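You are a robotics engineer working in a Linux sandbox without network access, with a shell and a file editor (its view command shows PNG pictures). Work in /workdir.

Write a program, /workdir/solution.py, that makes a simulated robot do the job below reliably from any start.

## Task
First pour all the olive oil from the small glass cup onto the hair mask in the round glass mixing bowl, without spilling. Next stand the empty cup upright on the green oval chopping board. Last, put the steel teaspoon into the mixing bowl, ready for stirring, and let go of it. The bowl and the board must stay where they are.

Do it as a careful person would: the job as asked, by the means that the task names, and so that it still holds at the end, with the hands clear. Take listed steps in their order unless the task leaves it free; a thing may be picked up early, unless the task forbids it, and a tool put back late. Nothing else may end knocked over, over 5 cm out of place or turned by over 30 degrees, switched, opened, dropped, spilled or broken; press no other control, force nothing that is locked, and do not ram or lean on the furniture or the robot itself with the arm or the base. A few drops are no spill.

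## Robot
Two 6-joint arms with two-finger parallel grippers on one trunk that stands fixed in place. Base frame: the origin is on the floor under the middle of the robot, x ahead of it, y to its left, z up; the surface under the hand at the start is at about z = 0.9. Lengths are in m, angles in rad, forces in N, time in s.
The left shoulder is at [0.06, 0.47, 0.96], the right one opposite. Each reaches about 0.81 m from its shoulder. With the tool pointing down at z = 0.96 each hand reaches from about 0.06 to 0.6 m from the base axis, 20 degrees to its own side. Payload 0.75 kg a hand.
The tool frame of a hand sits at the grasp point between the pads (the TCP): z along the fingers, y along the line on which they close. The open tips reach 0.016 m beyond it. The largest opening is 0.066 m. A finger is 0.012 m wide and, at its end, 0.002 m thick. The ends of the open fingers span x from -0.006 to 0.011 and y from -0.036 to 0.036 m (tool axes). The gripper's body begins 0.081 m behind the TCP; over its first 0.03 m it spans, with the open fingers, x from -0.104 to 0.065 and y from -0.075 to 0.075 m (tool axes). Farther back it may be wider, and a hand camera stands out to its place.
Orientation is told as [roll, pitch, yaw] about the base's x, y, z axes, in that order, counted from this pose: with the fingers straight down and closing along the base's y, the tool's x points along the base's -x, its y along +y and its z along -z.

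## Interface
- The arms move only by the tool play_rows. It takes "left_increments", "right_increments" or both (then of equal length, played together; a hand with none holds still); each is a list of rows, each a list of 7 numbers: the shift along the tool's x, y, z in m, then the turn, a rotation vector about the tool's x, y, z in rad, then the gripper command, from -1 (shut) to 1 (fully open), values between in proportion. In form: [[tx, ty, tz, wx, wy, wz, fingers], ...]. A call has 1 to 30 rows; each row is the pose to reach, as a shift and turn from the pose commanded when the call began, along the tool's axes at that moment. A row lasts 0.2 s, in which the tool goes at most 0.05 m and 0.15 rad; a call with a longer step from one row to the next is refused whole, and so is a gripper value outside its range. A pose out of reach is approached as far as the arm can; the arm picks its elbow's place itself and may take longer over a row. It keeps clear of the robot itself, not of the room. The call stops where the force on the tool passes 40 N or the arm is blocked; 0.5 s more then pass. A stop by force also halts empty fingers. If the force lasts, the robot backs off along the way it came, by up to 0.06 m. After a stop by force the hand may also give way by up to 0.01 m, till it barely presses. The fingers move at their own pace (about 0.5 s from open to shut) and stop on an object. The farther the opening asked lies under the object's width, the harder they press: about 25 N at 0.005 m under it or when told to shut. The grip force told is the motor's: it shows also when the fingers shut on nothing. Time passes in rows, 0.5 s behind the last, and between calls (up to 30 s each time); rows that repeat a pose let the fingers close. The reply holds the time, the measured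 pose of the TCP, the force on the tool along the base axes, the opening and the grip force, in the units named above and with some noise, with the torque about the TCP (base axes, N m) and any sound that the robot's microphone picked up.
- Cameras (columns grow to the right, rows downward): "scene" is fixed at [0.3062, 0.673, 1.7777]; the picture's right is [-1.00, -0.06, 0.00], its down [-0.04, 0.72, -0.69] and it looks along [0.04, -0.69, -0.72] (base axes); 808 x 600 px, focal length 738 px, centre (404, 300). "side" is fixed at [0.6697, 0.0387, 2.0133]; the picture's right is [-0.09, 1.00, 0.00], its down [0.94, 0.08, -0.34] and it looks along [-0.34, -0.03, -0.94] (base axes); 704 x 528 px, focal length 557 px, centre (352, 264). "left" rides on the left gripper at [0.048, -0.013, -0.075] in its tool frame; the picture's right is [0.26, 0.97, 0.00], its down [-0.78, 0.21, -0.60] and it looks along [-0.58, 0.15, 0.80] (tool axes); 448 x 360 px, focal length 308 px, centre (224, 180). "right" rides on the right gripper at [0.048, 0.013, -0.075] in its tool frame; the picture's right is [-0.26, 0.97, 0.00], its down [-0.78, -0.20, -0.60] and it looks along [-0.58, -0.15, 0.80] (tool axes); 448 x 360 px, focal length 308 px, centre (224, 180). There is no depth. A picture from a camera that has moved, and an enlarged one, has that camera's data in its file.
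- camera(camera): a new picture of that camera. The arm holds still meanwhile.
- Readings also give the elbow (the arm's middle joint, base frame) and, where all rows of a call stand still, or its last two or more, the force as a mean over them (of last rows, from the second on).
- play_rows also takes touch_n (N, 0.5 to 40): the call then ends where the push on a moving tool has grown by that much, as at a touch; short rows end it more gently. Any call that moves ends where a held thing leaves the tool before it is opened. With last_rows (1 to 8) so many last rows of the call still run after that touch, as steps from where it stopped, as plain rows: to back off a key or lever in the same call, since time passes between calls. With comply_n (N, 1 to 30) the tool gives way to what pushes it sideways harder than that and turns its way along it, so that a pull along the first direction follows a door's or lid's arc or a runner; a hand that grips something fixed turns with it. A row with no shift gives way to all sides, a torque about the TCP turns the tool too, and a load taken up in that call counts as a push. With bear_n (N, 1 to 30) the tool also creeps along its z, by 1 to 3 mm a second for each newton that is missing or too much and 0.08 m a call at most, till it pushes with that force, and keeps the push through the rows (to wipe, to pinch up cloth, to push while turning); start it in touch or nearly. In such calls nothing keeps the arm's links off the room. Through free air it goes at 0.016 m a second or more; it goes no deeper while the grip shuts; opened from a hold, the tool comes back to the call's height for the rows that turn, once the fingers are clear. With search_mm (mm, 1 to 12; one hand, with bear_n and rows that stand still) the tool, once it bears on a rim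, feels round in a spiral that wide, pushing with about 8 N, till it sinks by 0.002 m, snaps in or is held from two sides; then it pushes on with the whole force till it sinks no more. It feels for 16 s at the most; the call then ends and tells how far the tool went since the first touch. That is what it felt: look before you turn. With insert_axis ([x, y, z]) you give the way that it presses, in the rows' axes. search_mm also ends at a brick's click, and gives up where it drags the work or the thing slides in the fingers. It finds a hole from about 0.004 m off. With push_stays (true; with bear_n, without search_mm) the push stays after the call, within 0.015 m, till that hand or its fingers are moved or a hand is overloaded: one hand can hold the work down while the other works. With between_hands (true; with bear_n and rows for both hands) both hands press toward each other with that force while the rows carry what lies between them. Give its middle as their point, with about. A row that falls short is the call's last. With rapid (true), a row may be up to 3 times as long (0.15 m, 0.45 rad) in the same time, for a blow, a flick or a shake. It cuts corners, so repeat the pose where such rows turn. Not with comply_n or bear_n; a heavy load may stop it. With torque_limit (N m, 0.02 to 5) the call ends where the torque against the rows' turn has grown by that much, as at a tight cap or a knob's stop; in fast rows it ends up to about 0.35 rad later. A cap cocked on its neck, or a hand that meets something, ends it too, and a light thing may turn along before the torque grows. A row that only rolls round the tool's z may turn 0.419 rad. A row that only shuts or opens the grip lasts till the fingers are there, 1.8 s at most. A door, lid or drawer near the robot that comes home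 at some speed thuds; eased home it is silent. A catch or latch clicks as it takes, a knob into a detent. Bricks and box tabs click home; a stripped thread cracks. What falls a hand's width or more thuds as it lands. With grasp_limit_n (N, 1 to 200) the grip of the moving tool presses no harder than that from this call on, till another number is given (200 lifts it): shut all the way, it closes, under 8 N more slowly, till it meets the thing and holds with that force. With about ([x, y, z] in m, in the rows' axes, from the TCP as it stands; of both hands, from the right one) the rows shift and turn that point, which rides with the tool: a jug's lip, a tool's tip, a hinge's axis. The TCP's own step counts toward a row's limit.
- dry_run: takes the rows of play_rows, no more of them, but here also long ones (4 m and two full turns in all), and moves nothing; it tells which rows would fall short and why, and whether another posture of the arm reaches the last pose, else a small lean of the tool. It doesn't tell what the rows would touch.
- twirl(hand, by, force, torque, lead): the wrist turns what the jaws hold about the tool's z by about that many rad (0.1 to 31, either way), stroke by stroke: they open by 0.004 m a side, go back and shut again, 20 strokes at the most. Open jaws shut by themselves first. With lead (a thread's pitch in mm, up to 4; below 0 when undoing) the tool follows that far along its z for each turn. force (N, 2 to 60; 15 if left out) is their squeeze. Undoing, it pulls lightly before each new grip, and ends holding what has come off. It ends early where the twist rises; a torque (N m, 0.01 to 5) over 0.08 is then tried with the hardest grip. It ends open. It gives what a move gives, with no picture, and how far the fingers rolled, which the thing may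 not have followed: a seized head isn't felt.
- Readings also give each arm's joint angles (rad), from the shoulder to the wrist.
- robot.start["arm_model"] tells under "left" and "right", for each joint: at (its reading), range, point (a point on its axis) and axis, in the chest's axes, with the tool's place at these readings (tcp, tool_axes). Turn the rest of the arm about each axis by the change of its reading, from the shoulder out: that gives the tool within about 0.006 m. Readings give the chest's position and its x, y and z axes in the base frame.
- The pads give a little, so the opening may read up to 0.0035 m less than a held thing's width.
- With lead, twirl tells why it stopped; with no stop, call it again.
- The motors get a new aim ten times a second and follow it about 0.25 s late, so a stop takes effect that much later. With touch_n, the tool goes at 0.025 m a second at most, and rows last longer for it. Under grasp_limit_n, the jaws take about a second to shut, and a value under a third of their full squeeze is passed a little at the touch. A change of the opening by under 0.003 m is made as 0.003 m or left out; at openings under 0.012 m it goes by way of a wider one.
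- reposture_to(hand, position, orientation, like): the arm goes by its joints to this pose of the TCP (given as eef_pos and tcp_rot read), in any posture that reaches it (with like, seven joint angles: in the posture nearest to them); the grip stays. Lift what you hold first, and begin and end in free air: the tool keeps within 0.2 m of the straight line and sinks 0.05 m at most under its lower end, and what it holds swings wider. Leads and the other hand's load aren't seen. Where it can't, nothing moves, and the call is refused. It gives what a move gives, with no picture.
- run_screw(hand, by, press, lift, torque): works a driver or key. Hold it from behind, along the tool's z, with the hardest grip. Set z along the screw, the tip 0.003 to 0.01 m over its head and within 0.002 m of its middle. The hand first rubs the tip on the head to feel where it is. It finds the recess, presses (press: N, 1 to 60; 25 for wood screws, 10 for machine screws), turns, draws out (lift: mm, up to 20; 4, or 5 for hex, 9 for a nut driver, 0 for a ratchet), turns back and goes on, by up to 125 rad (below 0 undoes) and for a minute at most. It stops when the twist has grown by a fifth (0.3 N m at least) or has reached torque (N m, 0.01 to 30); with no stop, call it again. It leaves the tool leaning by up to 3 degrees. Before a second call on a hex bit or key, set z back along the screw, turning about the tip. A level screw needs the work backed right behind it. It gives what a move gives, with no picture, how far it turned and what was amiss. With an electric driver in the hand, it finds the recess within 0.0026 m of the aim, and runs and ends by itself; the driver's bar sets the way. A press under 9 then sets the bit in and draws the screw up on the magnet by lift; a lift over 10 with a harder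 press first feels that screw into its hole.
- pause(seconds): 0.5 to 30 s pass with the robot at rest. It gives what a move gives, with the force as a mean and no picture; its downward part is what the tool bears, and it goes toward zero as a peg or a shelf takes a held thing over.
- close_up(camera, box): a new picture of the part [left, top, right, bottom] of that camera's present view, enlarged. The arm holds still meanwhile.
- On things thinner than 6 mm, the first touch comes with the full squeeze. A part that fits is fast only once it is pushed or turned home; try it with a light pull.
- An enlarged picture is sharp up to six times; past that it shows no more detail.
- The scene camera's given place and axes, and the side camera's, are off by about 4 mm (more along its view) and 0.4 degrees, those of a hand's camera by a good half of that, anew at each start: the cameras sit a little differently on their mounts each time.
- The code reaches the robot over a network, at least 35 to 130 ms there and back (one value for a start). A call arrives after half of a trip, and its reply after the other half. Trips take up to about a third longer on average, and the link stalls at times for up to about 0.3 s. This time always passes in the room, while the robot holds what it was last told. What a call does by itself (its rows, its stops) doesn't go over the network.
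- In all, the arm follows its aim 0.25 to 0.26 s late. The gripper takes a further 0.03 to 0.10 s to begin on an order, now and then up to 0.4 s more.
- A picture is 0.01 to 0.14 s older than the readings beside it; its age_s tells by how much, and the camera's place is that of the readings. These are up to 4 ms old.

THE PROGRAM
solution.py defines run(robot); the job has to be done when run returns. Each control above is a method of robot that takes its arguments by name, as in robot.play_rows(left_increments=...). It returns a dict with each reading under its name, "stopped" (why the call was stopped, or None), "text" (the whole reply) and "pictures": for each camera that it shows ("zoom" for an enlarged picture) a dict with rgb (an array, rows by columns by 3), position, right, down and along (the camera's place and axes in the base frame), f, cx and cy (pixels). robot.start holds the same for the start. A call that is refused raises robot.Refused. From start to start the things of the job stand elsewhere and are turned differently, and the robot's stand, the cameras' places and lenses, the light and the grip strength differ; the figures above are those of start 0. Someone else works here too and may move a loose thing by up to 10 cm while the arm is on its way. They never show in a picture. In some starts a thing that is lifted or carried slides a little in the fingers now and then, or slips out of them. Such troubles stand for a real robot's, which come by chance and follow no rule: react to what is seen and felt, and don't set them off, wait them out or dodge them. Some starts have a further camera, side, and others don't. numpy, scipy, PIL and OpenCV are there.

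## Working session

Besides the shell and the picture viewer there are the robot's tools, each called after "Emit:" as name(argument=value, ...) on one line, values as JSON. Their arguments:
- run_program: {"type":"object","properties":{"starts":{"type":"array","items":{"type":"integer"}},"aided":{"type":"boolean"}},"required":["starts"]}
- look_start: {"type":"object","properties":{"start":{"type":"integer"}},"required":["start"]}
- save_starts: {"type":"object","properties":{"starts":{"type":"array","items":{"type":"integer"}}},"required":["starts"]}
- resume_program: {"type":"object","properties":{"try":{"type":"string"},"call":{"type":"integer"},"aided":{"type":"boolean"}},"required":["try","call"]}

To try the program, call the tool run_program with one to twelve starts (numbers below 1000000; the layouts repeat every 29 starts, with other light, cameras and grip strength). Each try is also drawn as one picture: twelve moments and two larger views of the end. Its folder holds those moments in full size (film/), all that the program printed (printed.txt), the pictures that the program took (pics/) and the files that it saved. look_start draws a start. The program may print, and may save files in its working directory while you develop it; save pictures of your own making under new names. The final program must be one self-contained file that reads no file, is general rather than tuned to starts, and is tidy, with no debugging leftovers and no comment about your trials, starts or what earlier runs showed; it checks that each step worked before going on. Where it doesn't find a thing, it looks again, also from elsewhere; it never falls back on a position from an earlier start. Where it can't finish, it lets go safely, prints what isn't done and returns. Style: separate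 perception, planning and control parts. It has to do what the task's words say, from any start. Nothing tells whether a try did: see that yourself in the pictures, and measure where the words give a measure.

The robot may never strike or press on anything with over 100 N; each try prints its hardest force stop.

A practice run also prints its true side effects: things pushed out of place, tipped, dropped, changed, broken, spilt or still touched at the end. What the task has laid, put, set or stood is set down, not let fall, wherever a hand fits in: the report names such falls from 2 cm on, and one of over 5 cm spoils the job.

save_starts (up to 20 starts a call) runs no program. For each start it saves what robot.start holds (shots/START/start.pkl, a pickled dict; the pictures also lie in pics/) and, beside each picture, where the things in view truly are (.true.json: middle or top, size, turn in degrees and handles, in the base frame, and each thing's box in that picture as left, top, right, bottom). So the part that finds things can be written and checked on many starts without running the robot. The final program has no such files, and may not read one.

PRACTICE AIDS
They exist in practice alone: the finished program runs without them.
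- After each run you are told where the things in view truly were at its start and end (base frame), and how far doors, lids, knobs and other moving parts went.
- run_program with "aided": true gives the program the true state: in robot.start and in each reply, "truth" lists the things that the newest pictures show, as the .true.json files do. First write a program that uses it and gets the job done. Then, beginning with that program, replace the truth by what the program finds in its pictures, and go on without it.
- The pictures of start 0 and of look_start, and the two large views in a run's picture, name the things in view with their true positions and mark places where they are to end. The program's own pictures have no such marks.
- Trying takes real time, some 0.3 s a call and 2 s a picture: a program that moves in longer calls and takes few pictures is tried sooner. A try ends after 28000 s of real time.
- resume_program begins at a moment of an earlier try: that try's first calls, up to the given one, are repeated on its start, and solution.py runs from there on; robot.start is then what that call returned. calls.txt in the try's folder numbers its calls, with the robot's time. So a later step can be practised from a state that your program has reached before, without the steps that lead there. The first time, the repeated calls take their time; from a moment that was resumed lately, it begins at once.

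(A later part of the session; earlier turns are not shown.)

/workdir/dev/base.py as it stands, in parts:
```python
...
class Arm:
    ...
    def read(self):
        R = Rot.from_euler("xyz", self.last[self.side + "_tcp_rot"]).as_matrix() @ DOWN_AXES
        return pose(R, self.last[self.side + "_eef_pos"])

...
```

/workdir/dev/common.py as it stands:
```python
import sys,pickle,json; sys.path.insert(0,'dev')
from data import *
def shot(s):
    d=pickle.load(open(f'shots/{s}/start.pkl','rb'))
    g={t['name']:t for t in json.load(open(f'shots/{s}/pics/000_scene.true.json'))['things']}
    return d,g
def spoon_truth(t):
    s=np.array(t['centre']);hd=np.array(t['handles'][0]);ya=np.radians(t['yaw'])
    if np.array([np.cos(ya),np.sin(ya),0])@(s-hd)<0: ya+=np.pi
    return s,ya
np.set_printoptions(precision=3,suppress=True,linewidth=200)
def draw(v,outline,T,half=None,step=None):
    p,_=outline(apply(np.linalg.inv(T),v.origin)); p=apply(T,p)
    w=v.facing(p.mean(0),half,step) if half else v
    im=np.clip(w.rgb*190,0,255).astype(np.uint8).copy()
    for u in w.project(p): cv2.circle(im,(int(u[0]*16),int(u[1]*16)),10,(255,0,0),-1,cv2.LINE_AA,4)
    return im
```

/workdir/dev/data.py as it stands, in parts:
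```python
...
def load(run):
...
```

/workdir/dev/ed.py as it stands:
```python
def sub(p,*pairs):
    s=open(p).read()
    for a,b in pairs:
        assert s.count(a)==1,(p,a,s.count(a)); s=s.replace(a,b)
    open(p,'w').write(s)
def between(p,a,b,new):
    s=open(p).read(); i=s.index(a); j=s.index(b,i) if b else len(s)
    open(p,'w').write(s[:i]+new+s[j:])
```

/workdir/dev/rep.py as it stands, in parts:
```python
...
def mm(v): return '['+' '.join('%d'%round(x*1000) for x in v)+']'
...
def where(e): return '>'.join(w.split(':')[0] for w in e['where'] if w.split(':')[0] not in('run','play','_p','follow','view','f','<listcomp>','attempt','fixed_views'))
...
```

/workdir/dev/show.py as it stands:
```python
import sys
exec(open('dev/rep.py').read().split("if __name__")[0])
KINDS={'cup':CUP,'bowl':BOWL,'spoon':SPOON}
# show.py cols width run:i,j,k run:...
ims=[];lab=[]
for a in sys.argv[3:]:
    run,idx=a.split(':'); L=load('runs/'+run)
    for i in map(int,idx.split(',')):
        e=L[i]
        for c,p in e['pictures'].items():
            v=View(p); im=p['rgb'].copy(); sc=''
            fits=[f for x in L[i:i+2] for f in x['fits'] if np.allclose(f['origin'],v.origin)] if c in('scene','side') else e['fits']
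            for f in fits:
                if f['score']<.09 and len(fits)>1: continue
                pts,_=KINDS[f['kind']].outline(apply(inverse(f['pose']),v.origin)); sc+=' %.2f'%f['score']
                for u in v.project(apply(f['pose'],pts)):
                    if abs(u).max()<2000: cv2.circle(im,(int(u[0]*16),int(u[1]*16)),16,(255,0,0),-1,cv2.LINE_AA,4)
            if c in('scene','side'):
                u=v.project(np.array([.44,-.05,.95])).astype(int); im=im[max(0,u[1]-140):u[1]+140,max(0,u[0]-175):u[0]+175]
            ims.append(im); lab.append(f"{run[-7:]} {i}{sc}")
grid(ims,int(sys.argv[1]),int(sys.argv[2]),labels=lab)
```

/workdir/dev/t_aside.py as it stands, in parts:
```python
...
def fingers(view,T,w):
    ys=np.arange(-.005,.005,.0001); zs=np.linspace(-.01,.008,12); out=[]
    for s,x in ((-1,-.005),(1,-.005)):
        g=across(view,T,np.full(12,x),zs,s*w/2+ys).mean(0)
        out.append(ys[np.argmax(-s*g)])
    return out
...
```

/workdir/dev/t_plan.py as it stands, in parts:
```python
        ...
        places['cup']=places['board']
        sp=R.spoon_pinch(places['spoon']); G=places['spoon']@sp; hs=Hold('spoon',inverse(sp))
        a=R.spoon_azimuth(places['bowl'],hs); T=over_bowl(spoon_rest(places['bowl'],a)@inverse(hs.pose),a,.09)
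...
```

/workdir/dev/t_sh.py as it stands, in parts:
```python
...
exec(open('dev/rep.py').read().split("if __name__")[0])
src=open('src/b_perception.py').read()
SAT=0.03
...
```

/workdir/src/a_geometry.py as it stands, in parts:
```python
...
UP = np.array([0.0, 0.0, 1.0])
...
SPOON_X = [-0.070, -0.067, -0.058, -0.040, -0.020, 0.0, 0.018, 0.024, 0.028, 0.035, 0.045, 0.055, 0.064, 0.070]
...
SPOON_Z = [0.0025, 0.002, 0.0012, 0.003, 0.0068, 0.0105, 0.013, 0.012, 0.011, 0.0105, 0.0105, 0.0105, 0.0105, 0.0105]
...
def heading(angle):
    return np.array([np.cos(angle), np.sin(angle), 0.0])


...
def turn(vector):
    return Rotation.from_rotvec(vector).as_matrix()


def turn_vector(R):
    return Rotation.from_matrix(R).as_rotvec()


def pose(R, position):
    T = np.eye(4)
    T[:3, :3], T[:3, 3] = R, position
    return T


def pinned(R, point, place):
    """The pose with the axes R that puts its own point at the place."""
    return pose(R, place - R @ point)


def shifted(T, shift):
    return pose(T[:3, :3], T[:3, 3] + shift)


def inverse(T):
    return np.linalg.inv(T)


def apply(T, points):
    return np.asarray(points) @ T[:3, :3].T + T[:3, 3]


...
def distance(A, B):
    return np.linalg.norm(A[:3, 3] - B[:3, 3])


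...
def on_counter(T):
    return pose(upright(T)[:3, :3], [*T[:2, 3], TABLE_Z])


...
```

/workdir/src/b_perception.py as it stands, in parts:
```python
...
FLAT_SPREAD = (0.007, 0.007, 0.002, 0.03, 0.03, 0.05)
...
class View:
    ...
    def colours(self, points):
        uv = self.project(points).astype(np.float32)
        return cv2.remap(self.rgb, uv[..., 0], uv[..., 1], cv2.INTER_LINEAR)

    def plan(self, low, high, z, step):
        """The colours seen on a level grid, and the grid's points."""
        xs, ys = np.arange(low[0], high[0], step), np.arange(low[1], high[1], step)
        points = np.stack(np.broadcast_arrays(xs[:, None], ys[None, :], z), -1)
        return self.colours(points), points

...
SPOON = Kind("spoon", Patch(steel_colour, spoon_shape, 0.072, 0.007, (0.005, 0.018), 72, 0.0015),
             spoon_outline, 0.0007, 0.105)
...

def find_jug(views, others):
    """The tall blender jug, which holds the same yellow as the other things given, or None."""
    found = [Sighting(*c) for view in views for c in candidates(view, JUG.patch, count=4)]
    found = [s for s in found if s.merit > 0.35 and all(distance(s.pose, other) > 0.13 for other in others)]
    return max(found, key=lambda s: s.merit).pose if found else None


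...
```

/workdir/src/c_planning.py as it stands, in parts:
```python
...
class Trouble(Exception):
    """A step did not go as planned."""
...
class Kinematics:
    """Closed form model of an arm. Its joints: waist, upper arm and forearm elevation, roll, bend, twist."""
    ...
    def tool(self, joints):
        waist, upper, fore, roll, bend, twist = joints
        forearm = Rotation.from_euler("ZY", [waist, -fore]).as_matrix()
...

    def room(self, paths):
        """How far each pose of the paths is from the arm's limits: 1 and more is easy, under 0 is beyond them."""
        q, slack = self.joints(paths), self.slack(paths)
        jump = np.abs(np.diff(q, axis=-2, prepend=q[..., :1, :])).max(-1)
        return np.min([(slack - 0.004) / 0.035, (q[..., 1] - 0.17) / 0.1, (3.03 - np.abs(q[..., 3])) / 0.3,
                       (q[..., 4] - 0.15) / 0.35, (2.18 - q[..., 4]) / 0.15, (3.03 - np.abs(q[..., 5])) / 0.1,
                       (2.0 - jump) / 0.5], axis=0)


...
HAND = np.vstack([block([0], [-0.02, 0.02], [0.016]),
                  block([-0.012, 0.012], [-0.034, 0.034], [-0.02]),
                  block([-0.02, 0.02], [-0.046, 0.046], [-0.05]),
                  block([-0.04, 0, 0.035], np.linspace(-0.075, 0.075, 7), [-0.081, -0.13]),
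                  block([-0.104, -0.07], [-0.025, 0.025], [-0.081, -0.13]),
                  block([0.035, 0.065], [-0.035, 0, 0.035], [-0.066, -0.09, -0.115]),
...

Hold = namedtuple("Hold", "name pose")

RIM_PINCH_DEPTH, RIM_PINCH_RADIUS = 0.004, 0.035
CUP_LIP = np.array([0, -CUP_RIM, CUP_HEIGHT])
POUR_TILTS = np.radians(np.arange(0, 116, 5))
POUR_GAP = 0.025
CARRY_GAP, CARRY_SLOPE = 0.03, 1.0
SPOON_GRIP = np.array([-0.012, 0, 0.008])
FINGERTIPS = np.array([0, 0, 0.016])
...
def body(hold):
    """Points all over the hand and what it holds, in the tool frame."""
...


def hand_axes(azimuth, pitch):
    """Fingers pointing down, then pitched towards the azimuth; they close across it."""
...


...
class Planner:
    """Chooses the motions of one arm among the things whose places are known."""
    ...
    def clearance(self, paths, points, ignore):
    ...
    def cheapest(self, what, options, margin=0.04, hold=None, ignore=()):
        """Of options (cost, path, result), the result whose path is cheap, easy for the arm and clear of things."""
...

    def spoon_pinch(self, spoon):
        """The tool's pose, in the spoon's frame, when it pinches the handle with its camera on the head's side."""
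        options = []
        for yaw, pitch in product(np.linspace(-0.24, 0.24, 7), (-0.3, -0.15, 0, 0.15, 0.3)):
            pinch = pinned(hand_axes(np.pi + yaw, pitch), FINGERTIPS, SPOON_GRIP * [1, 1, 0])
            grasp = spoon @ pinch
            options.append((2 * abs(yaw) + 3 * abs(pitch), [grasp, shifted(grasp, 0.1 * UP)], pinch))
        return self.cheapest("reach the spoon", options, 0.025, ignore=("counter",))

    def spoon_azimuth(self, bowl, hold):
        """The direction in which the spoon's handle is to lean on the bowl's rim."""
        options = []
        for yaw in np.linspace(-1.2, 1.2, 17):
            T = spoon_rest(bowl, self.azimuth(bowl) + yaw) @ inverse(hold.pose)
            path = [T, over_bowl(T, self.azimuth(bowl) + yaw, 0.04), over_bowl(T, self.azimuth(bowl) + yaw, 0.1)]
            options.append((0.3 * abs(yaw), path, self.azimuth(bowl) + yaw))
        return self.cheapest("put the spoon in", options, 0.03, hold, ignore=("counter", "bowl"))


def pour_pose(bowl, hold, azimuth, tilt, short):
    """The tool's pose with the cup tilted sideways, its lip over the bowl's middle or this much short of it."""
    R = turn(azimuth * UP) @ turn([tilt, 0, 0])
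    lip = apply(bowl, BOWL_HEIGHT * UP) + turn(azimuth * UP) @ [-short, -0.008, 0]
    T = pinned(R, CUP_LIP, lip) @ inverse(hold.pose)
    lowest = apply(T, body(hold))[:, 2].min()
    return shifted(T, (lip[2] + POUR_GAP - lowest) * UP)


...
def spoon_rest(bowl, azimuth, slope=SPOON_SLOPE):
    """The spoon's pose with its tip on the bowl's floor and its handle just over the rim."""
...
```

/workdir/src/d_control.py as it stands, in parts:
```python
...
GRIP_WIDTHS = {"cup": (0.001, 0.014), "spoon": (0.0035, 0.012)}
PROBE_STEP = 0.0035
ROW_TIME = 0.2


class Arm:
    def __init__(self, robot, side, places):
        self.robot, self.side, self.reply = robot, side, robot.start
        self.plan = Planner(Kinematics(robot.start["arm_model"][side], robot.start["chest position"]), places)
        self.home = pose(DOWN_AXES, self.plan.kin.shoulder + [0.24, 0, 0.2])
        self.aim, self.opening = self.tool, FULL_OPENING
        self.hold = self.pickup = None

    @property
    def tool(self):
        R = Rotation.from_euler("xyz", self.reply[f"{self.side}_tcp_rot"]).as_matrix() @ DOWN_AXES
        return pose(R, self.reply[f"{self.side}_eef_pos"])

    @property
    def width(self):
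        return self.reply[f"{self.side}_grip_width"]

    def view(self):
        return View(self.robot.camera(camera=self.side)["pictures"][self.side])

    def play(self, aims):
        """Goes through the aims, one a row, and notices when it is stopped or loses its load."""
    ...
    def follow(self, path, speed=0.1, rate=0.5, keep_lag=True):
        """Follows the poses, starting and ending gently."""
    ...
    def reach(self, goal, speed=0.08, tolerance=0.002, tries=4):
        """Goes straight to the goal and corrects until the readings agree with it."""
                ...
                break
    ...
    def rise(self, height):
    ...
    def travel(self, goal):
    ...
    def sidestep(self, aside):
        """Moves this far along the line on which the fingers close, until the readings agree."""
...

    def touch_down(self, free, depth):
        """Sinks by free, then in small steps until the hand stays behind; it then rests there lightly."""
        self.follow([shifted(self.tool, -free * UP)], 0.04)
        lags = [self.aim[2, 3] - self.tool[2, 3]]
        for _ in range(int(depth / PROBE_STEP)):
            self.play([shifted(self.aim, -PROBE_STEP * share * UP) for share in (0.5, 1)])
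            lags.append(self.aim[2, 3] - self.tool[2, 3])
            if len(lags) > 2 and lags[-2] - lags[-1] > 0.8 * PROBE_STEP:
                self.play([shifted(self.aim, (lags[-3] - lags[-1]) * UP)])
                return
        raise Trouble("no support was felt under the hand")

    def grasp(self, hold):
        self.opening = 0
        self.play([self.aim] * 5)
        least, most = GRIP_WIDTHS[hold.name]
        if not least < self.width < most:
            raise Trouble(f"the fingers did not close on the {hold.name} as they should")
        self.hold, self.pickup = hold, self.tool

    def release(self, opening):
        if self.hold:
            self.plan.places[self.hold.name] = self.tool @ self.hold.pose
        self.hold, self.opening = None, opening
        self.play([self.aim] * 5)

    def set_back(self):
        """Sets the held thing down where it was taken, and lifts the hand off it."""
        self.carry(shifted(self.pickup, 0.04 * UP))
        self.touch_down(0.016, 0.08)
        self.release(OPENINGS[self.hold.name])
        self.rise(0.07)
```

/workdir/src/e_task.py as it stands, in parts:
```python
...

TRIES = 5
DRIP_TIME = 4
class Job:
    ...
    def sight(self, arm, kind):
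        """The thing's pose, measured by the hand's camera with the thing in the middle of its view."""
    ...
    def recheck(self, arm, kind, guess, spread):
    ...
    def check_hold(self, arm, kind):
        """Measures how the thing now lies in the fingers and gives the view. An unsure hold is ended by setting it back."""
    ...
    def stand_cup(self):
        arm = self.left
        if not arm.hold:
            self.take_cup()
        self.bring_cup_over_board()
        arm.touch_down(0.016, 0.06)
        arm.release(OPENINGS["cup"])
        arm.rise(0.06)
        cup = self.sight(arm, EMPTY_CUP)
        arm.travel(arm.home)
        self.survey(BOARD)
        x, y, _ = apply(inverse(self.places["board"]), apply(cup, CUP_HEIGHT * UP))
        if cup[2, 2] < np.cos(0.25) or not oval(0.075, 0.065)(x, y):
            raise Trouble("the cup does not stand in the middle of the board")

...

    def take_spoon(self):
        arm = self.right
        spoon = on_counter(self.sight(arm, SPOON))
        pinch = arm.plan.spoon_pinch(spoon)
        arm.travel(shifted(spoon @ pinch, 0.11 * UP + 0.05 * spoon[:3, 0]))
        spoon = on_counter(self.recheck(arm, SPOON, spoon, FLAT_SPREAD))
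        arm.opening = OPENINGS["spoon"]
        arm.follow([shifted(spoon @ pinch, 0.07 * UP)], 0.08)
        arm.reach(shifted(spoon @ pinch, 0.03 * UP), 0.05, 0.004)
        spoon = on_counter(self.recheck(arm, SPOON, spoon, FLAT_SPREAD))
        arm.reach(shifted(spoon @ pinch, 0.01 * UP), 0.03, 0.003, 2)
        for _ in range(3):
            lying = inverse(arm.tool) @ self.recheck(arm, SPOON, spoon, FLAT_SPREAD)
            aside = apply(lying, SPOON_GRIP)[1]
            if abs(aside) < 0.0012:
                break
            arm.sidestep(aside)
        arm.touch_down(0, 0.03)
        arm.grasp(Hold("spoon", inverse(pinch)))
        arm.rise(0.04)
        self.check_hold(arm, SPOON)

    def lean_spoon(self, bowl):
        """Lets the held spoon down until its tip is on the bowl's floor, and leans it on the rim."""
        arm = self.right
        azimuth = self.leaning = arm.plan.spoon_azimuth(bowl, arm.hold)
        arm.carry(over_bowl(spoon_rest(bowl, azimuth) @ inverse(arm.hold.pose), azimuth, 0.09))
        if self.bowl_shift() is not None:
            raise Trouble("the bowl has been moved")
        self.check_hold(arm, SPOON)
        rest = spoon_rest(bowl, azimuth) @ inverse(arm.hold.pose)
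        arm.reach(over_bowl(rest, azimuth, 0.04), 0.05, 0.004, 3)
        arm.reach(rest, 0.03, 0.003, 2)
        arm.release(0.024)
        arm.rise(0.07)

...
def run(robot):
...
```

View /workdir/dev/t.png

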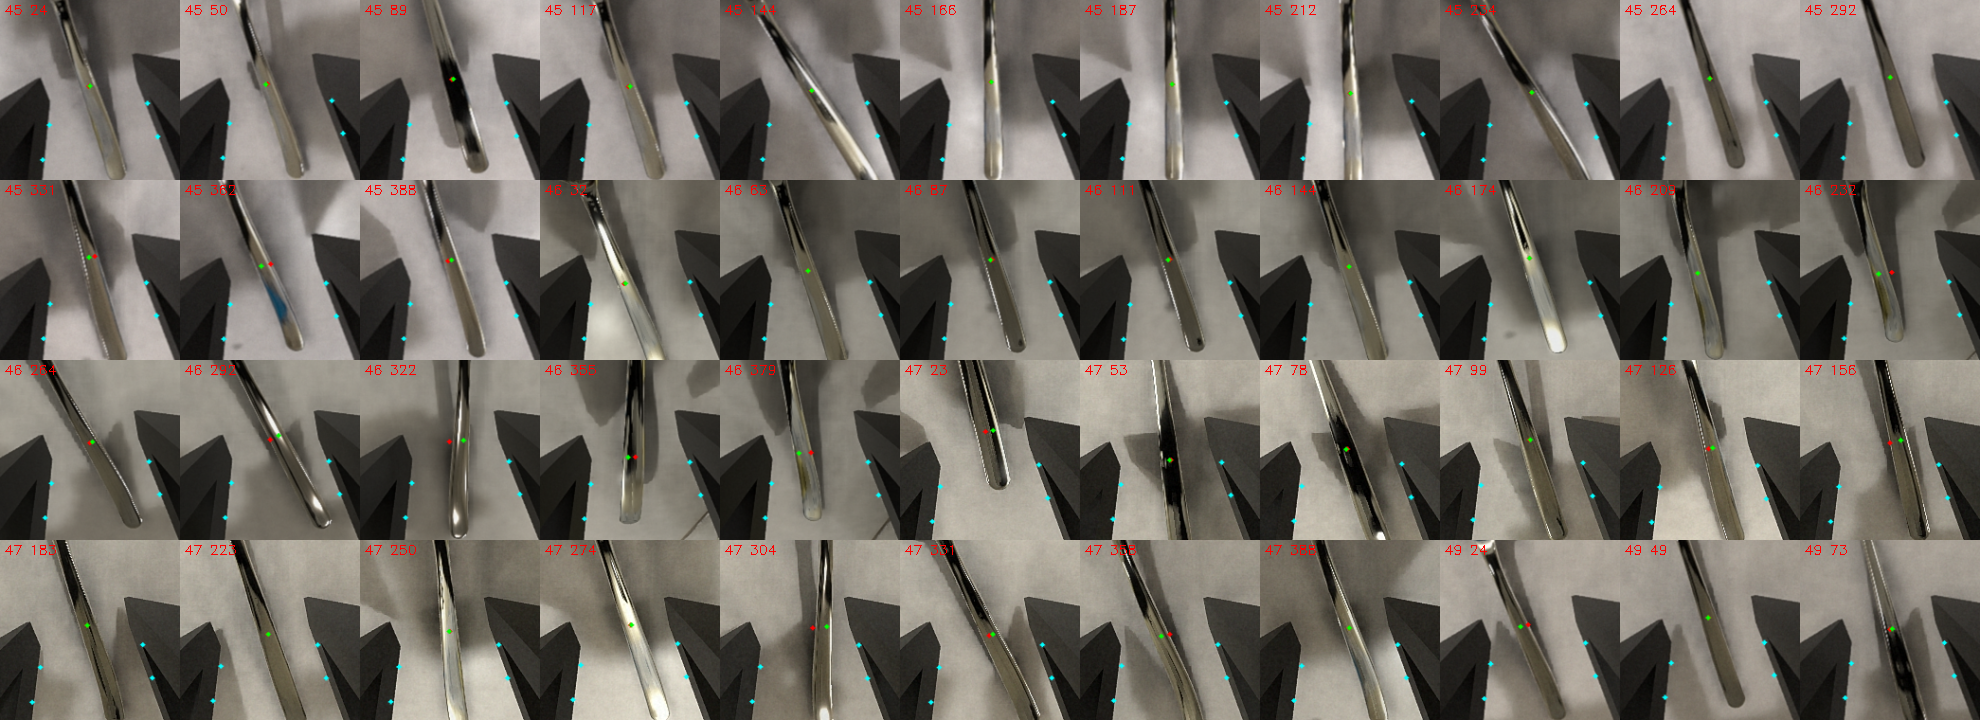

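```bash
cd /workdir && python3 dev/rep.py 019_start49 78 92 | cut -c1-250 | grep -v travel; python3 - <<'EOF'
exec(open('dev/rep.py').read().split("if __name__")[0])
d,g=shot(0); print(np.round(d['arm_model']['right']['range'],3).tolist())
P=Planner(Kinematics(d['arm_model']['right'],np.array(d['chest position'])),dict(bowl=pose(np.eye(3),[.45,0,.9])))
for pitch in (-.6,-.45,-.3,-.15,0,.15,.3):
    pinch=pinned(hand_axes(np.pi,pitch),FINGERTIPS,SPOON_GRIP*[1,1,0]); T=spoon_rest(P.places['bowl'],0.8)@inverse(inverse(pinch))
    print(pitch,'hand pitch at rest %.0f'%np.degrees(np.arccos(-T[2,2])),'clr %.0f'%(P.clearance(T[None],HAND[2:],())[0]*1000),'low at pickup',mm([apply(pinch,HAND[10:])[:,2].min()]))
EOF
python3 dev/show.py 4 480 019_start49:81,82,86 019_start46:391
```

```text
78 _run>release  t132 [413 -108 1030] lag[1 0 3] w12.2 Fz-9 | [406 -77 908] tilt 176 z[897 919]
79 _run>step_back>release  t134 [414 -109 1030] lag[0 1 2] w32.0 Fz-2 | [406 -77 908] tilt 176 z[897 919]
80 _run>step_back>rise>reach  t136 [401 -121 1104] lag[-1 -1 8] w32.0 Fz-14 | [406 -77 908] tilt 176 z[897 919]
81 _run>pick>survey scene
82 _run>pick>survey side {spoon 0.11 1.00 [521 -547 900] d[-1 -3 0] r[0 0 2]} {spoon 0.09 1.00 [626 -65 900] d[-7 -4 0] r[0 0 1]} {spoon 0.20 0.99 [405 -83 900] d[0 1 0] r[ 0  0 -2]}
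84 _run>pick>take_spoon>sight>look_at right {spoon 0.14 1.00 [397 -77 901] d[-6 0 1] r[-1 -1 -2]} {spoon 0.09 0.90 [493 -45 904] d[-1 9 4] r[ -3  -1 -10]} {spoon 0.15 0.71 [313 -49 880] d[-6 11 -20] r[-6  1 -3]}
86 pick>take_spoon>sight>spots>survey scene
87 pick>take_spoon>sight>spots>survey side {spoon 0.11 1.00 [531 -544 902] d[3 -8 2] r[ 0  0 -4]} {spoon 0.18 1.00 [405 -83 900] d[3 -1 0] r[ 0  0 -2]} {spoon 0.11 1.00 [521 -546 900] d[0 -2 0] r[0 0 2]} {spoon 0.10 1.00 [626 -65 900] d[-7 -4 0] r[0 
89 _run>pick>take_spoon>sight>look_at right {spoon 0.13 1.00 [398 -74 896] d[-7 1 -4] r[-1  1 -2]} {spoon 0.10 0.90 [510 -55 897] d[-4 -2 -3] r[1 0 2]} {spoon 0.12 0.76 [334 -57 894] d[11 3 -6] r[-3 -1  1]}
91 _run>pick>take_spoon>sight>look_at right {spoon 0.16 0.66 [415 -76 885] d[11 7 -15] r[0 0 4]}
[[-3.054, 3.054], [-1.815, 1.222], [0.0, 0.0], [0.035, 3.107], [-3.054, 3.054], [-1.833, 2.199], [-3.054, 3.054]]
-0.6 hand pitch at rest 12 clr 27 low at pickup [21]
-0.45 hand pitch at rest 20 clr 29 low at pickup [42]
-0.3 hand pitch at rest 29 clr 30 low at pickup [62]
-0.15 hand pitch at rest 37 clr 20 low at pickup [80]
0 hand pitch at rest 46 clr 11 low at pickup [82]
0.15 hand pitch at rest 55 clr -2 low at pickup [71]
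0.3 hand pitch at rest 63 clr -6 low at pickup [59]
```

View /workdir/dev/t.png

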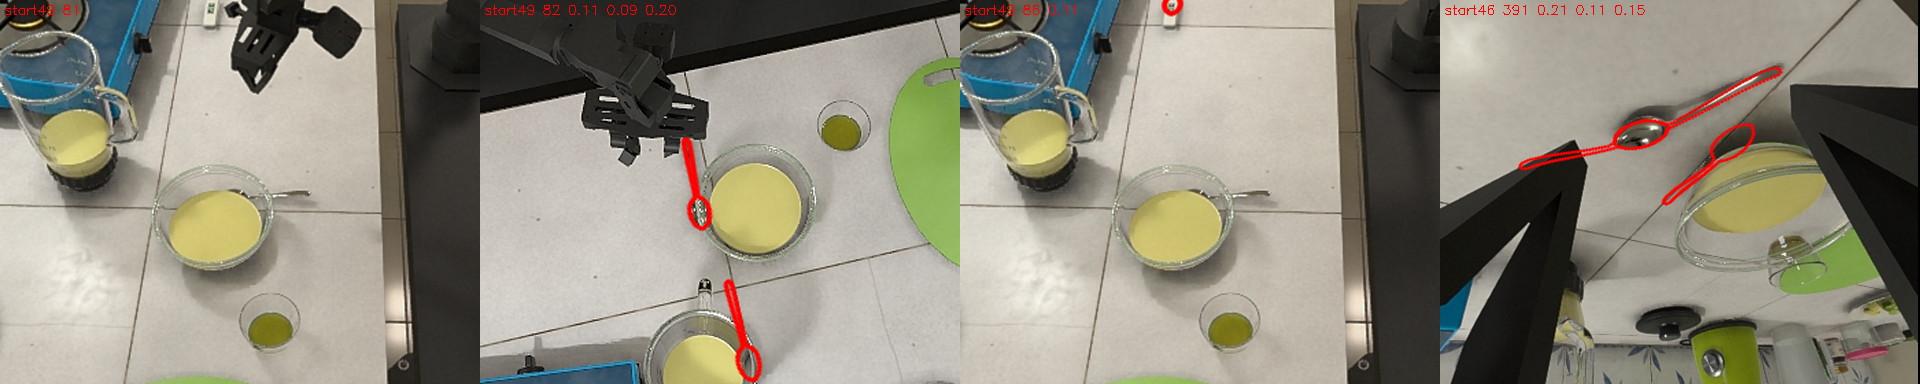

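```bash
cd /workdir && cat > dev/t_td.py <<'EOF'
import sys,glob,os
exec(open('dev/rep.py').read().split("if __name__")[0])
R={'left':[],'right':[]}
for pat in sys.argv[1:]:
  for d in sorted(glob.glob('runs/'+pat)):
    if not os.path.exists(d+'/log.pkl'): continue
    L=pickle.load(open(d+'/log.pkl','rb')); run=[]
    for e in L:
        if where(e).endswith('touch_down'): run.append(e)
        elif run:
            s=run[0]['side']; F=[round(x[s+'_contact_force'][2]) for x in run]; z=[x[s+'_eef_pos'][2] for x in run]
            free=[f for f,a,b in zip(F[1:],z,z[1:]) if a-b>0.0028]
            R[s].append((max(free,default=0),F[-2])); run=[]
for s,r in R.items(): print(s,' '.join(f'{a}/{b}' for a,b in r))
EOF
python3 dev/t_td.py '01[0289]_*'
```

```text
Traceback (most recent call last):
  File "/workdir/dev/t_td.py", line 13, in <module>
    R[s].append((max(free,default=0),F[-2])); run=[]
                                     ~^^^^
IndexError: list index out of range
```

```bash
cd /workdir && sed -i 's/F\[-2\]))/F[-2:][0]))/' dev/t_td.py && python3 dev/t_td.py '01[0289]_*'
```

```text
left 6/13 7/16 5/17 7/17 8/11 6/10 7/12 7/12 6/20 7/11 5/16 6/9 7/13 6/15 6/17 6/17 6/10 7/22 6/14 7/10 6/14 6/8 7/10 6/9 7/14
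right 10/21 7/20 0/18 8/15 7/16 10/20 0/-1 0/30 6/14 9/16 6/20 5/12 5/14 7/18 6/16 6/15 11/20 6/17 7/23 7/17 6/18 6/14 6/18 7/22 7/25 7/17 0/9 0/16 6/18 8/21 6/23 7/16 6/13 7/15 6/17 9/16 6/18 7/15 6/16 6/16 9/15 7/19 6/17 0/17 6/19 0/20 7/16 0/2 0/21 7/20 6/10 6/16 10/18 7/21 8/20 10/18 6/17 9/15 0/17 5/20 7/25 13/22 12/22 8/20 8/16 9/20 8/23 8/20 8/21 8/29 7/18 10/20 8/19 11/19 8/21 0/3
```

```bash
cd /workdir && python3 - <<'EOF'
exec(open('dev/ed.py').read())
p='src/d_control.py'
between(p,'    def touch_down(','    def grasp(','''    def touch_down(self, free, depth):
        """Sinks by free, then in small steps until the hand stays behind and is pushed back; then eases off."""
        self.follow([shifted(self.tool, -free * UP)], 0.04)
        for _ in range(int(depth / PROBE_STEP)):
            before = self.tool[2, 3]
            self.play([shifted(self.aim, -PROBE_STEP * share * UP) for share in (0.5, 1)])
            if before - self.tool[2, 3] < 0.2 * PROBE_STEP and self.push > TOUCH_FORCE:
                break
        else:
            raise Trouble("no support was felt under the hand")
        for _ in range(5):
            if self.push > REST_FORCE:
                self.play([shifted(self.aim, 0.005 * UP)])

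''')
sub(p,('''    def view(self):''','''    @property
    def push(self):
        return self.reply[f"{self.side}_contact_force"][2]

    def view(self):'''),
 ('PROBE_STEP = 0.0035\n','PROBE_STEP = 0.0035\nTOUCH_FORCE, REST_FORCE = 10, 4\n'),
 ('self.touch_down(0.016, 0.08)','self.touch_down(0.016, 0.1)'),
 ('''    def grasp(self, hold):
        self.opening = 0
        self.play([self.aim] * 5)
''','''    def set_fingers(self, opening):
        self.opening = opening
        self.play([self.aim] * 5)

    def grasp(self, hold):
        self.set_fingers(0)
'''),
 ('''        self.hold, self.opening = None, opening
        self.play([self.aim] * 5)
''','''        self.hold = None
        self.set_fingers(opening)
'''))
sub('src/b_perception.py',('''def find_jug(''','''def steps_across(view, frame, xs, ys, zs):
    """How the brightness changes along lines in the frame's y direction, one line for each x and z."""
    points = np.stack(np.broadcast_arrays(xs[:, None], ys[None, :], zs[:, None]), -1)
    return np.gradient(np.sqrt(view.colours(apply(frame, points))).mean(-1), axis=1)


def fingers_middle(view, tool, width):
    """Where, on the tool's y axis, the picture shows the middle between the dark fingers."""
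    ys, zs = np.arange(-0.007, 0.007, 0.0001), np.linspace(-0.01, 0.008, 12)
    edges = [-side * steps_across(view, tool, np.full(12, -0.005), ys + side * width / 2, zs).mean(0) for side in (-1, 1)]
    return np.mean([ys[edge.argmax()] for edge in edges])


def handle_middle(view, spoon, x):
    """The middle of the handle at this x of the spoon. Its glints tell it from its smooth shadow."""
    xs, ys = np.linspace(x - 0.016, x + 0.02, 30), np.arange(-0.01, 0.01, 0.0002)
    glints = (steps_across(view, spoon, xs, ys, np.interp(xs, SPOON_X, SPOON_Z)) ** 2).mean(0)
    glints = np.convolve(glints, np.ones(33), "same")
    return apply(spoon, [x, ys[glints > 0.9 * glints.max()].mean(), np.interp(x, SPOON_X, SPOON_Z)])


def find_jug('''))
p='src/c_planning.py'
between(p,'    def spoon_pinch(','    def spoon_azimuth','''    def spoon_pinch(self, spoon, start=None):
        """How to pinch the handle, with the camera on the head's side and the wrist not unwinding from the start."""
        options = []
        for x, yaw, pitch, roll in product(SPOON_GRIPS, np.linspace(-0.2, 0.2, 11), (0, -0.15, -0.3, -0.45),
                                           (0, 0.3, -0.3, 0.5, -0.5)):
            T = pinned(turn([roll, 0, 0]) @ hand_axes(np.pi + yaw, pitch), FINGERTIPS, np.array([x, 0, 0]))
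            grasp = spoon @ T
            path = [shifted(grasp, -0.1 * grasp[:3, 2]) if start is None else start, grasp]
            cost = 8 * abs(yaw) + abs(pitch + 0.15) + 30 * abs(x - SPOON_GRIPS[0]) + (3 + abs(roll) if roll else 0)
            options.append((cost, path, Pinch(T, x, not roll)))
        return self.cheapest("reach the spoon", options, 0.015, ignore=("counter",))

    def draw_clear(self, start):
        """A pose to which the hand can slide a thing that lies too close to the bowl."""
        options = []
        for way in np.linspace(-2.2, 0.2, 9):
            path = [shifted(start, s * heading(way) + 0.003 * UP) for s in (0.02, 0.04, 0.06)]
            options.append((20 * (max(0.33 - path[-1][0, 3], 0) - distance(path[-1], self.places["bowl"])), path, path[-1]))
        return self.cheapest("draw the spoon clear of the bowl", options, 0.015, ignore=("counter",))

''')
sub(p,('SPOON_GRIP = np.array([-0.012, 0, 0.008])','SPOON_GRIPS = (-0.012, -0.025, 0.0)'),
 ('Hold = namedtuple("Hold", "name pose")\n','''Hold = namedtuple("Hold", "name pose")
# The tool's pose in the spoon's frame, the x at which it grips, and whether the fingers stand square to the handle.
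Pinch = namedtuple("Pinch", "pose x square")
'''),
 ('(3.03 - np.abs(q[..., 5])) / 0.1','(3.04 - np.abs(q[..., 5])) / 0.04'))
p='src/e_task.py'
between(p,'    def take_spoon(','    def lean_spoon','''    def approach_spoon(self):
        """Brings the open fingers over the handle. Gives the spoon's pose and the pinch."""
        arm = self.right
        spoon = on_counter(self.sight(arm, SPOON))
        grasp = spoon @ arm.plan.spoon_pinch(spoon).pose
        arm.travel(shifted(grasp, 0.11 * UP + 0.04 * spoon[:3, 0]))
        spoon = on_counter(self.recheck(arm, SPOON, spoon, FLAT_SPREAD))
        pinch = arm.plan.spoon_pinch(spoon, arm.tool)
        grasp, arm.opening = spoon @ pinch.pose, SPOON_OPENING
        arm.follow([shifted(grasp, -0.07 * grasp[:3, 2])], 0.08)
        arm.reach(shifted(grasp, -0.03 * grasp[:3, 2]), 0.05, 0.004)
        spoon = on_counter(self.recheck(arm, SPOON, spoon, FLAT_SPREAD))
        pinch = arm.plan.spoon_pinch(spoon, arm.tool)
        arm.reach(shifted(spoon @ pinch.pose, 0.012 * UP), 0.03, 0.003, 2)
        return spoon, pinch

    def straddle_handle(self, spoon, pinch):
        """Puts the fingertips on the counter with the handle midway, since a push from one side would roll it over."""
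        arm = self.right
        for look in range(4):
            view = arm.view()
            handle = apply(inverse(arm.tool), handle_middle(view, spoon, pinch.x))
            aside = handle[1] - fingers_middle(view, arm.tool, arm.width)
            if look and abs(aside) < 0.0012:
                return
            arm.sidestep(aside)
            arm.touch_down(0, 0.05)

    def take_spoon(self):
        arm = self.right
        spoon, pinch = self.approach_spoon()
        self.straddle_handle(spoon, pinch)
        if not pinch.square:
            goal = arm.plan.draw_clear(arm.tool)
            arm.set_fingers(0)
            arm.reach(goal, 0.04, 0.01, 2)
            self.places["spoon"] = on_counter(arm.tool @ inverse(pinch.pose))
            raise Trouble("the spoon lay too close to the bowl")
        arm.grasp(Hold("spoon", inverse(pinch.pose)))
        arm.rise(0.04)
        self.check_hold(arm, SPOON)

'''.replace('SPOON_OPENING','OPENINGS["spoon"]'))
sub(p,('arm.touch_down(0.016, 0.06)','arm.touch_down(0.016, 0.08)'),('TRIES = 5','TRIES = 8'))
sub('src/c_planning.py',('''    lowest = apply(T, body(hold))[:, 2].min()
    return shifted(T, (lip[2] + POUR_GAP - lowest) * UP)''','''    gap = apply(T, body(hold))[:, 2].min() - lip[2]
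    return shifted(T, (np.interp(tilt, [0.4, 0.8], [CARRY_GAP + 0.005, POUR_GAP]) - gap) * UP)'''))
sub('dev/t_plan.py',("sp=R.spoon_pinch(places['spoon']);","pn=R.spoon_pinch(places['spoon']); sp=pn.pose; out+=f\" {pn.x} {pn.square} {turn_vector(sp[:3,:3]@hand_axes(np.pi,0).T).round(2)}\";"))
EOF
dev/build.sh dev; python3 dev/t_plan.py | sed 's/ low [0-9/]* dq [0-9.]*//g'
```

```text
1176 solution.py
0 pour 0.8@3 lip 13 | room 0.9 clr 31 | room 1.1 clr 33 -0.012 True [-0.   -0.15  0.  ] | room 2.0 clr 30 0.7s
1 pour 0.8@3 lip 13 | room 0.9 clr 31 | room 1.1 clr 31 -0.012 True [-0.   -0.15  0.  ] | room 1.3 clr 30 0.7s
2 pour 1.1@0 lip 8 | room 1.1 clr 30 | room 1.4 clr 30 -0.012 True [-0.   -0.15  0.  ] | room 1.6 clr 30 0.7s
3 pour 0.8@3 lip 13 | room 0.9 clr 31 | room 1.1 clr 31 -0.012 True [0. 0. 0.] | room 1.6 clr 30 0.7s
4 pour 1.2@0 lip 8 | room 1.2 clr 31 | room 1.5 clr 31 -0.012 True [-0.   -0.15  0.  ] | room 0.6 clr 30 0.7s
5 pour 0.8@3 lip 31 | room 0.9 clr 30 | room 1.1 clr 31 -0.012 True [0. 0. 0.] | room 1.6 clr 30 0.7s
6 pour 1.2@0 lip 8 | room 1.2 clr 31 | room 1.5 clr 31 -0.012 True [0. 0. 0.] | room 1.0 clr 30 0.7s
7 pour 1.2@0 lip 8 | room 1.2 clr 30 | room 1.5 clr 31 -0.012 True [-0.   -0.15  0.  ] | room 0.6 clr 30 0.8s
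8 pour 0.5@3 lip 31 | room 0.6 clr 31 | room 0.8 clr 31 -0.012 True [-0.   -0.15  0.  ] | room 0.6 clr 31 0.8s
9 pour 1.0@3 lip 13 | room 1.0 clr 31 | room 1.2 clr 30 -0.012 True [0. 0. 0.] | room 1.6 clr 30 0.8s
10 pour 0.6@3 lip 41 | room 0.6 clr 31 | room 0.8 clr 32 -0.012 True [0. 0. 0.] | room 1.7 clr 30 0.7s
11 pour 1.1@0 lip 8 | room 1.1 clr 30 | room 1.3 clr 30 -0.012 True [-0.   -0.15  0.  ] | room 1.3 clr 30 0.8s
12 pour 1.0@11 lip 8 | room 1.1 clr 30 | room 1.3 clr 30 -0.012 True [-0.   -0.15  0.  ] | room 1.9 clr 31 0.7s
13 pour 1.1@0 lip 8 | room 1.1 clr 31 | room 1.4 clr 31 -0.012 True [-0.   -0.15  0.  ] | room 0.5 clr 31 0.8s
14 pour 1.1@0 lip 8 | room 1.1 clr 31 | room 1.4 clr 30 -0.012 True [-0.  -0.3  0. ] | room 0.6 clr 30 0.7s
15 pour 0.6@3 lip 41 | room 0.6 clr 31 | room 0.8 clr 32 -0.012 True [-0.   -0.15  0.  ] | room 2.1 clr 30 0.8s
16 pour 1.2@0 lip 8 | room 1.2 clr 31 | room 1.5 clr 31 -0.012 True [0. 0. 0.] | room 1.5 clr 23 0.7s
17 pour 1.0@0 lip 8 | room 1.0 clr 31 | room 1.3 clr 30 -0.012 True [-0.   -0.15  0.  ] | room 1.5 clr 30 0.8s
18 pour 0.8@3 lip 13 | room 0.8 clr 30 | room 1.0 clr 30 -0.012 True [-0.   -0.15  0.  ] | room 1.8 clr 30 0.7s
19 pour 1.3@0 lip 8 | room 1.3 clr 30 | room 1.5 clr 30 -0.012 True [-0.   -0.15  0.  ] | room 2.0 clr 30 0.8s
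20 pour 1.2@0 lip 8 | room 1.2 clr 30 | room 1.4 clr 31 -0.012 True [-0.   -0.15  0.  ] | room 0.6 clr 31 0.7s
21 pour 1.3@0 lip 8 | room 1.3 clr 30 | room 1.6 clr 30 -0.012 True [-0.   -0.15  0.  ] | room 1.5 clr 30 0.8s
22 pour 1.3@0 lip 8 | room 1.3 clr 31 | room 1.5 clr 31 -0.012 True [-0.   -0.15  0.  ] | room 0.9 clr 30 0.7s
23 pour 1.6@0 lip 8 | room 1.4 clr 30 | room 1.8 clr 31 -0.012 True [-0.   -0.15  0.  ] | room 1.9 clr 30 0.7s
24 pour 1.1@0 lip 8 | room 1.1 clr 30 | room 1.4 clr 30 -0.012 True [-0.   -0.15  0.  ] | room 1.3 clr 30 0.7s
25 pour 0.8@3 lip 13 | room 0.8 clr 30 | room 1.0 clr 30 0.0 True [0. 0. 0.] | room 1.4 clr 28 0.7s
26 pour 0.8@3 lip 13 | room 0.9 clr 31 | room 1.1 clr 31 -0.012 True [-0.   -0.15  0.  ] | room 1.2 clr 30 0.7s
27 pour 0.7@3 lip 22 | room 0.8 clr 31 | room 1.0 clr 31 -0.012 True [-0.   -0.15  0.  ] | room 1.9 clr 30 0.7s
28 pour 1.2@0 lip 8 | room 1.2 clr 30 | room 1.5 clr 31 -0.012 True [0. 0. 0.] | room 1.1 clr 30 0.7s
```

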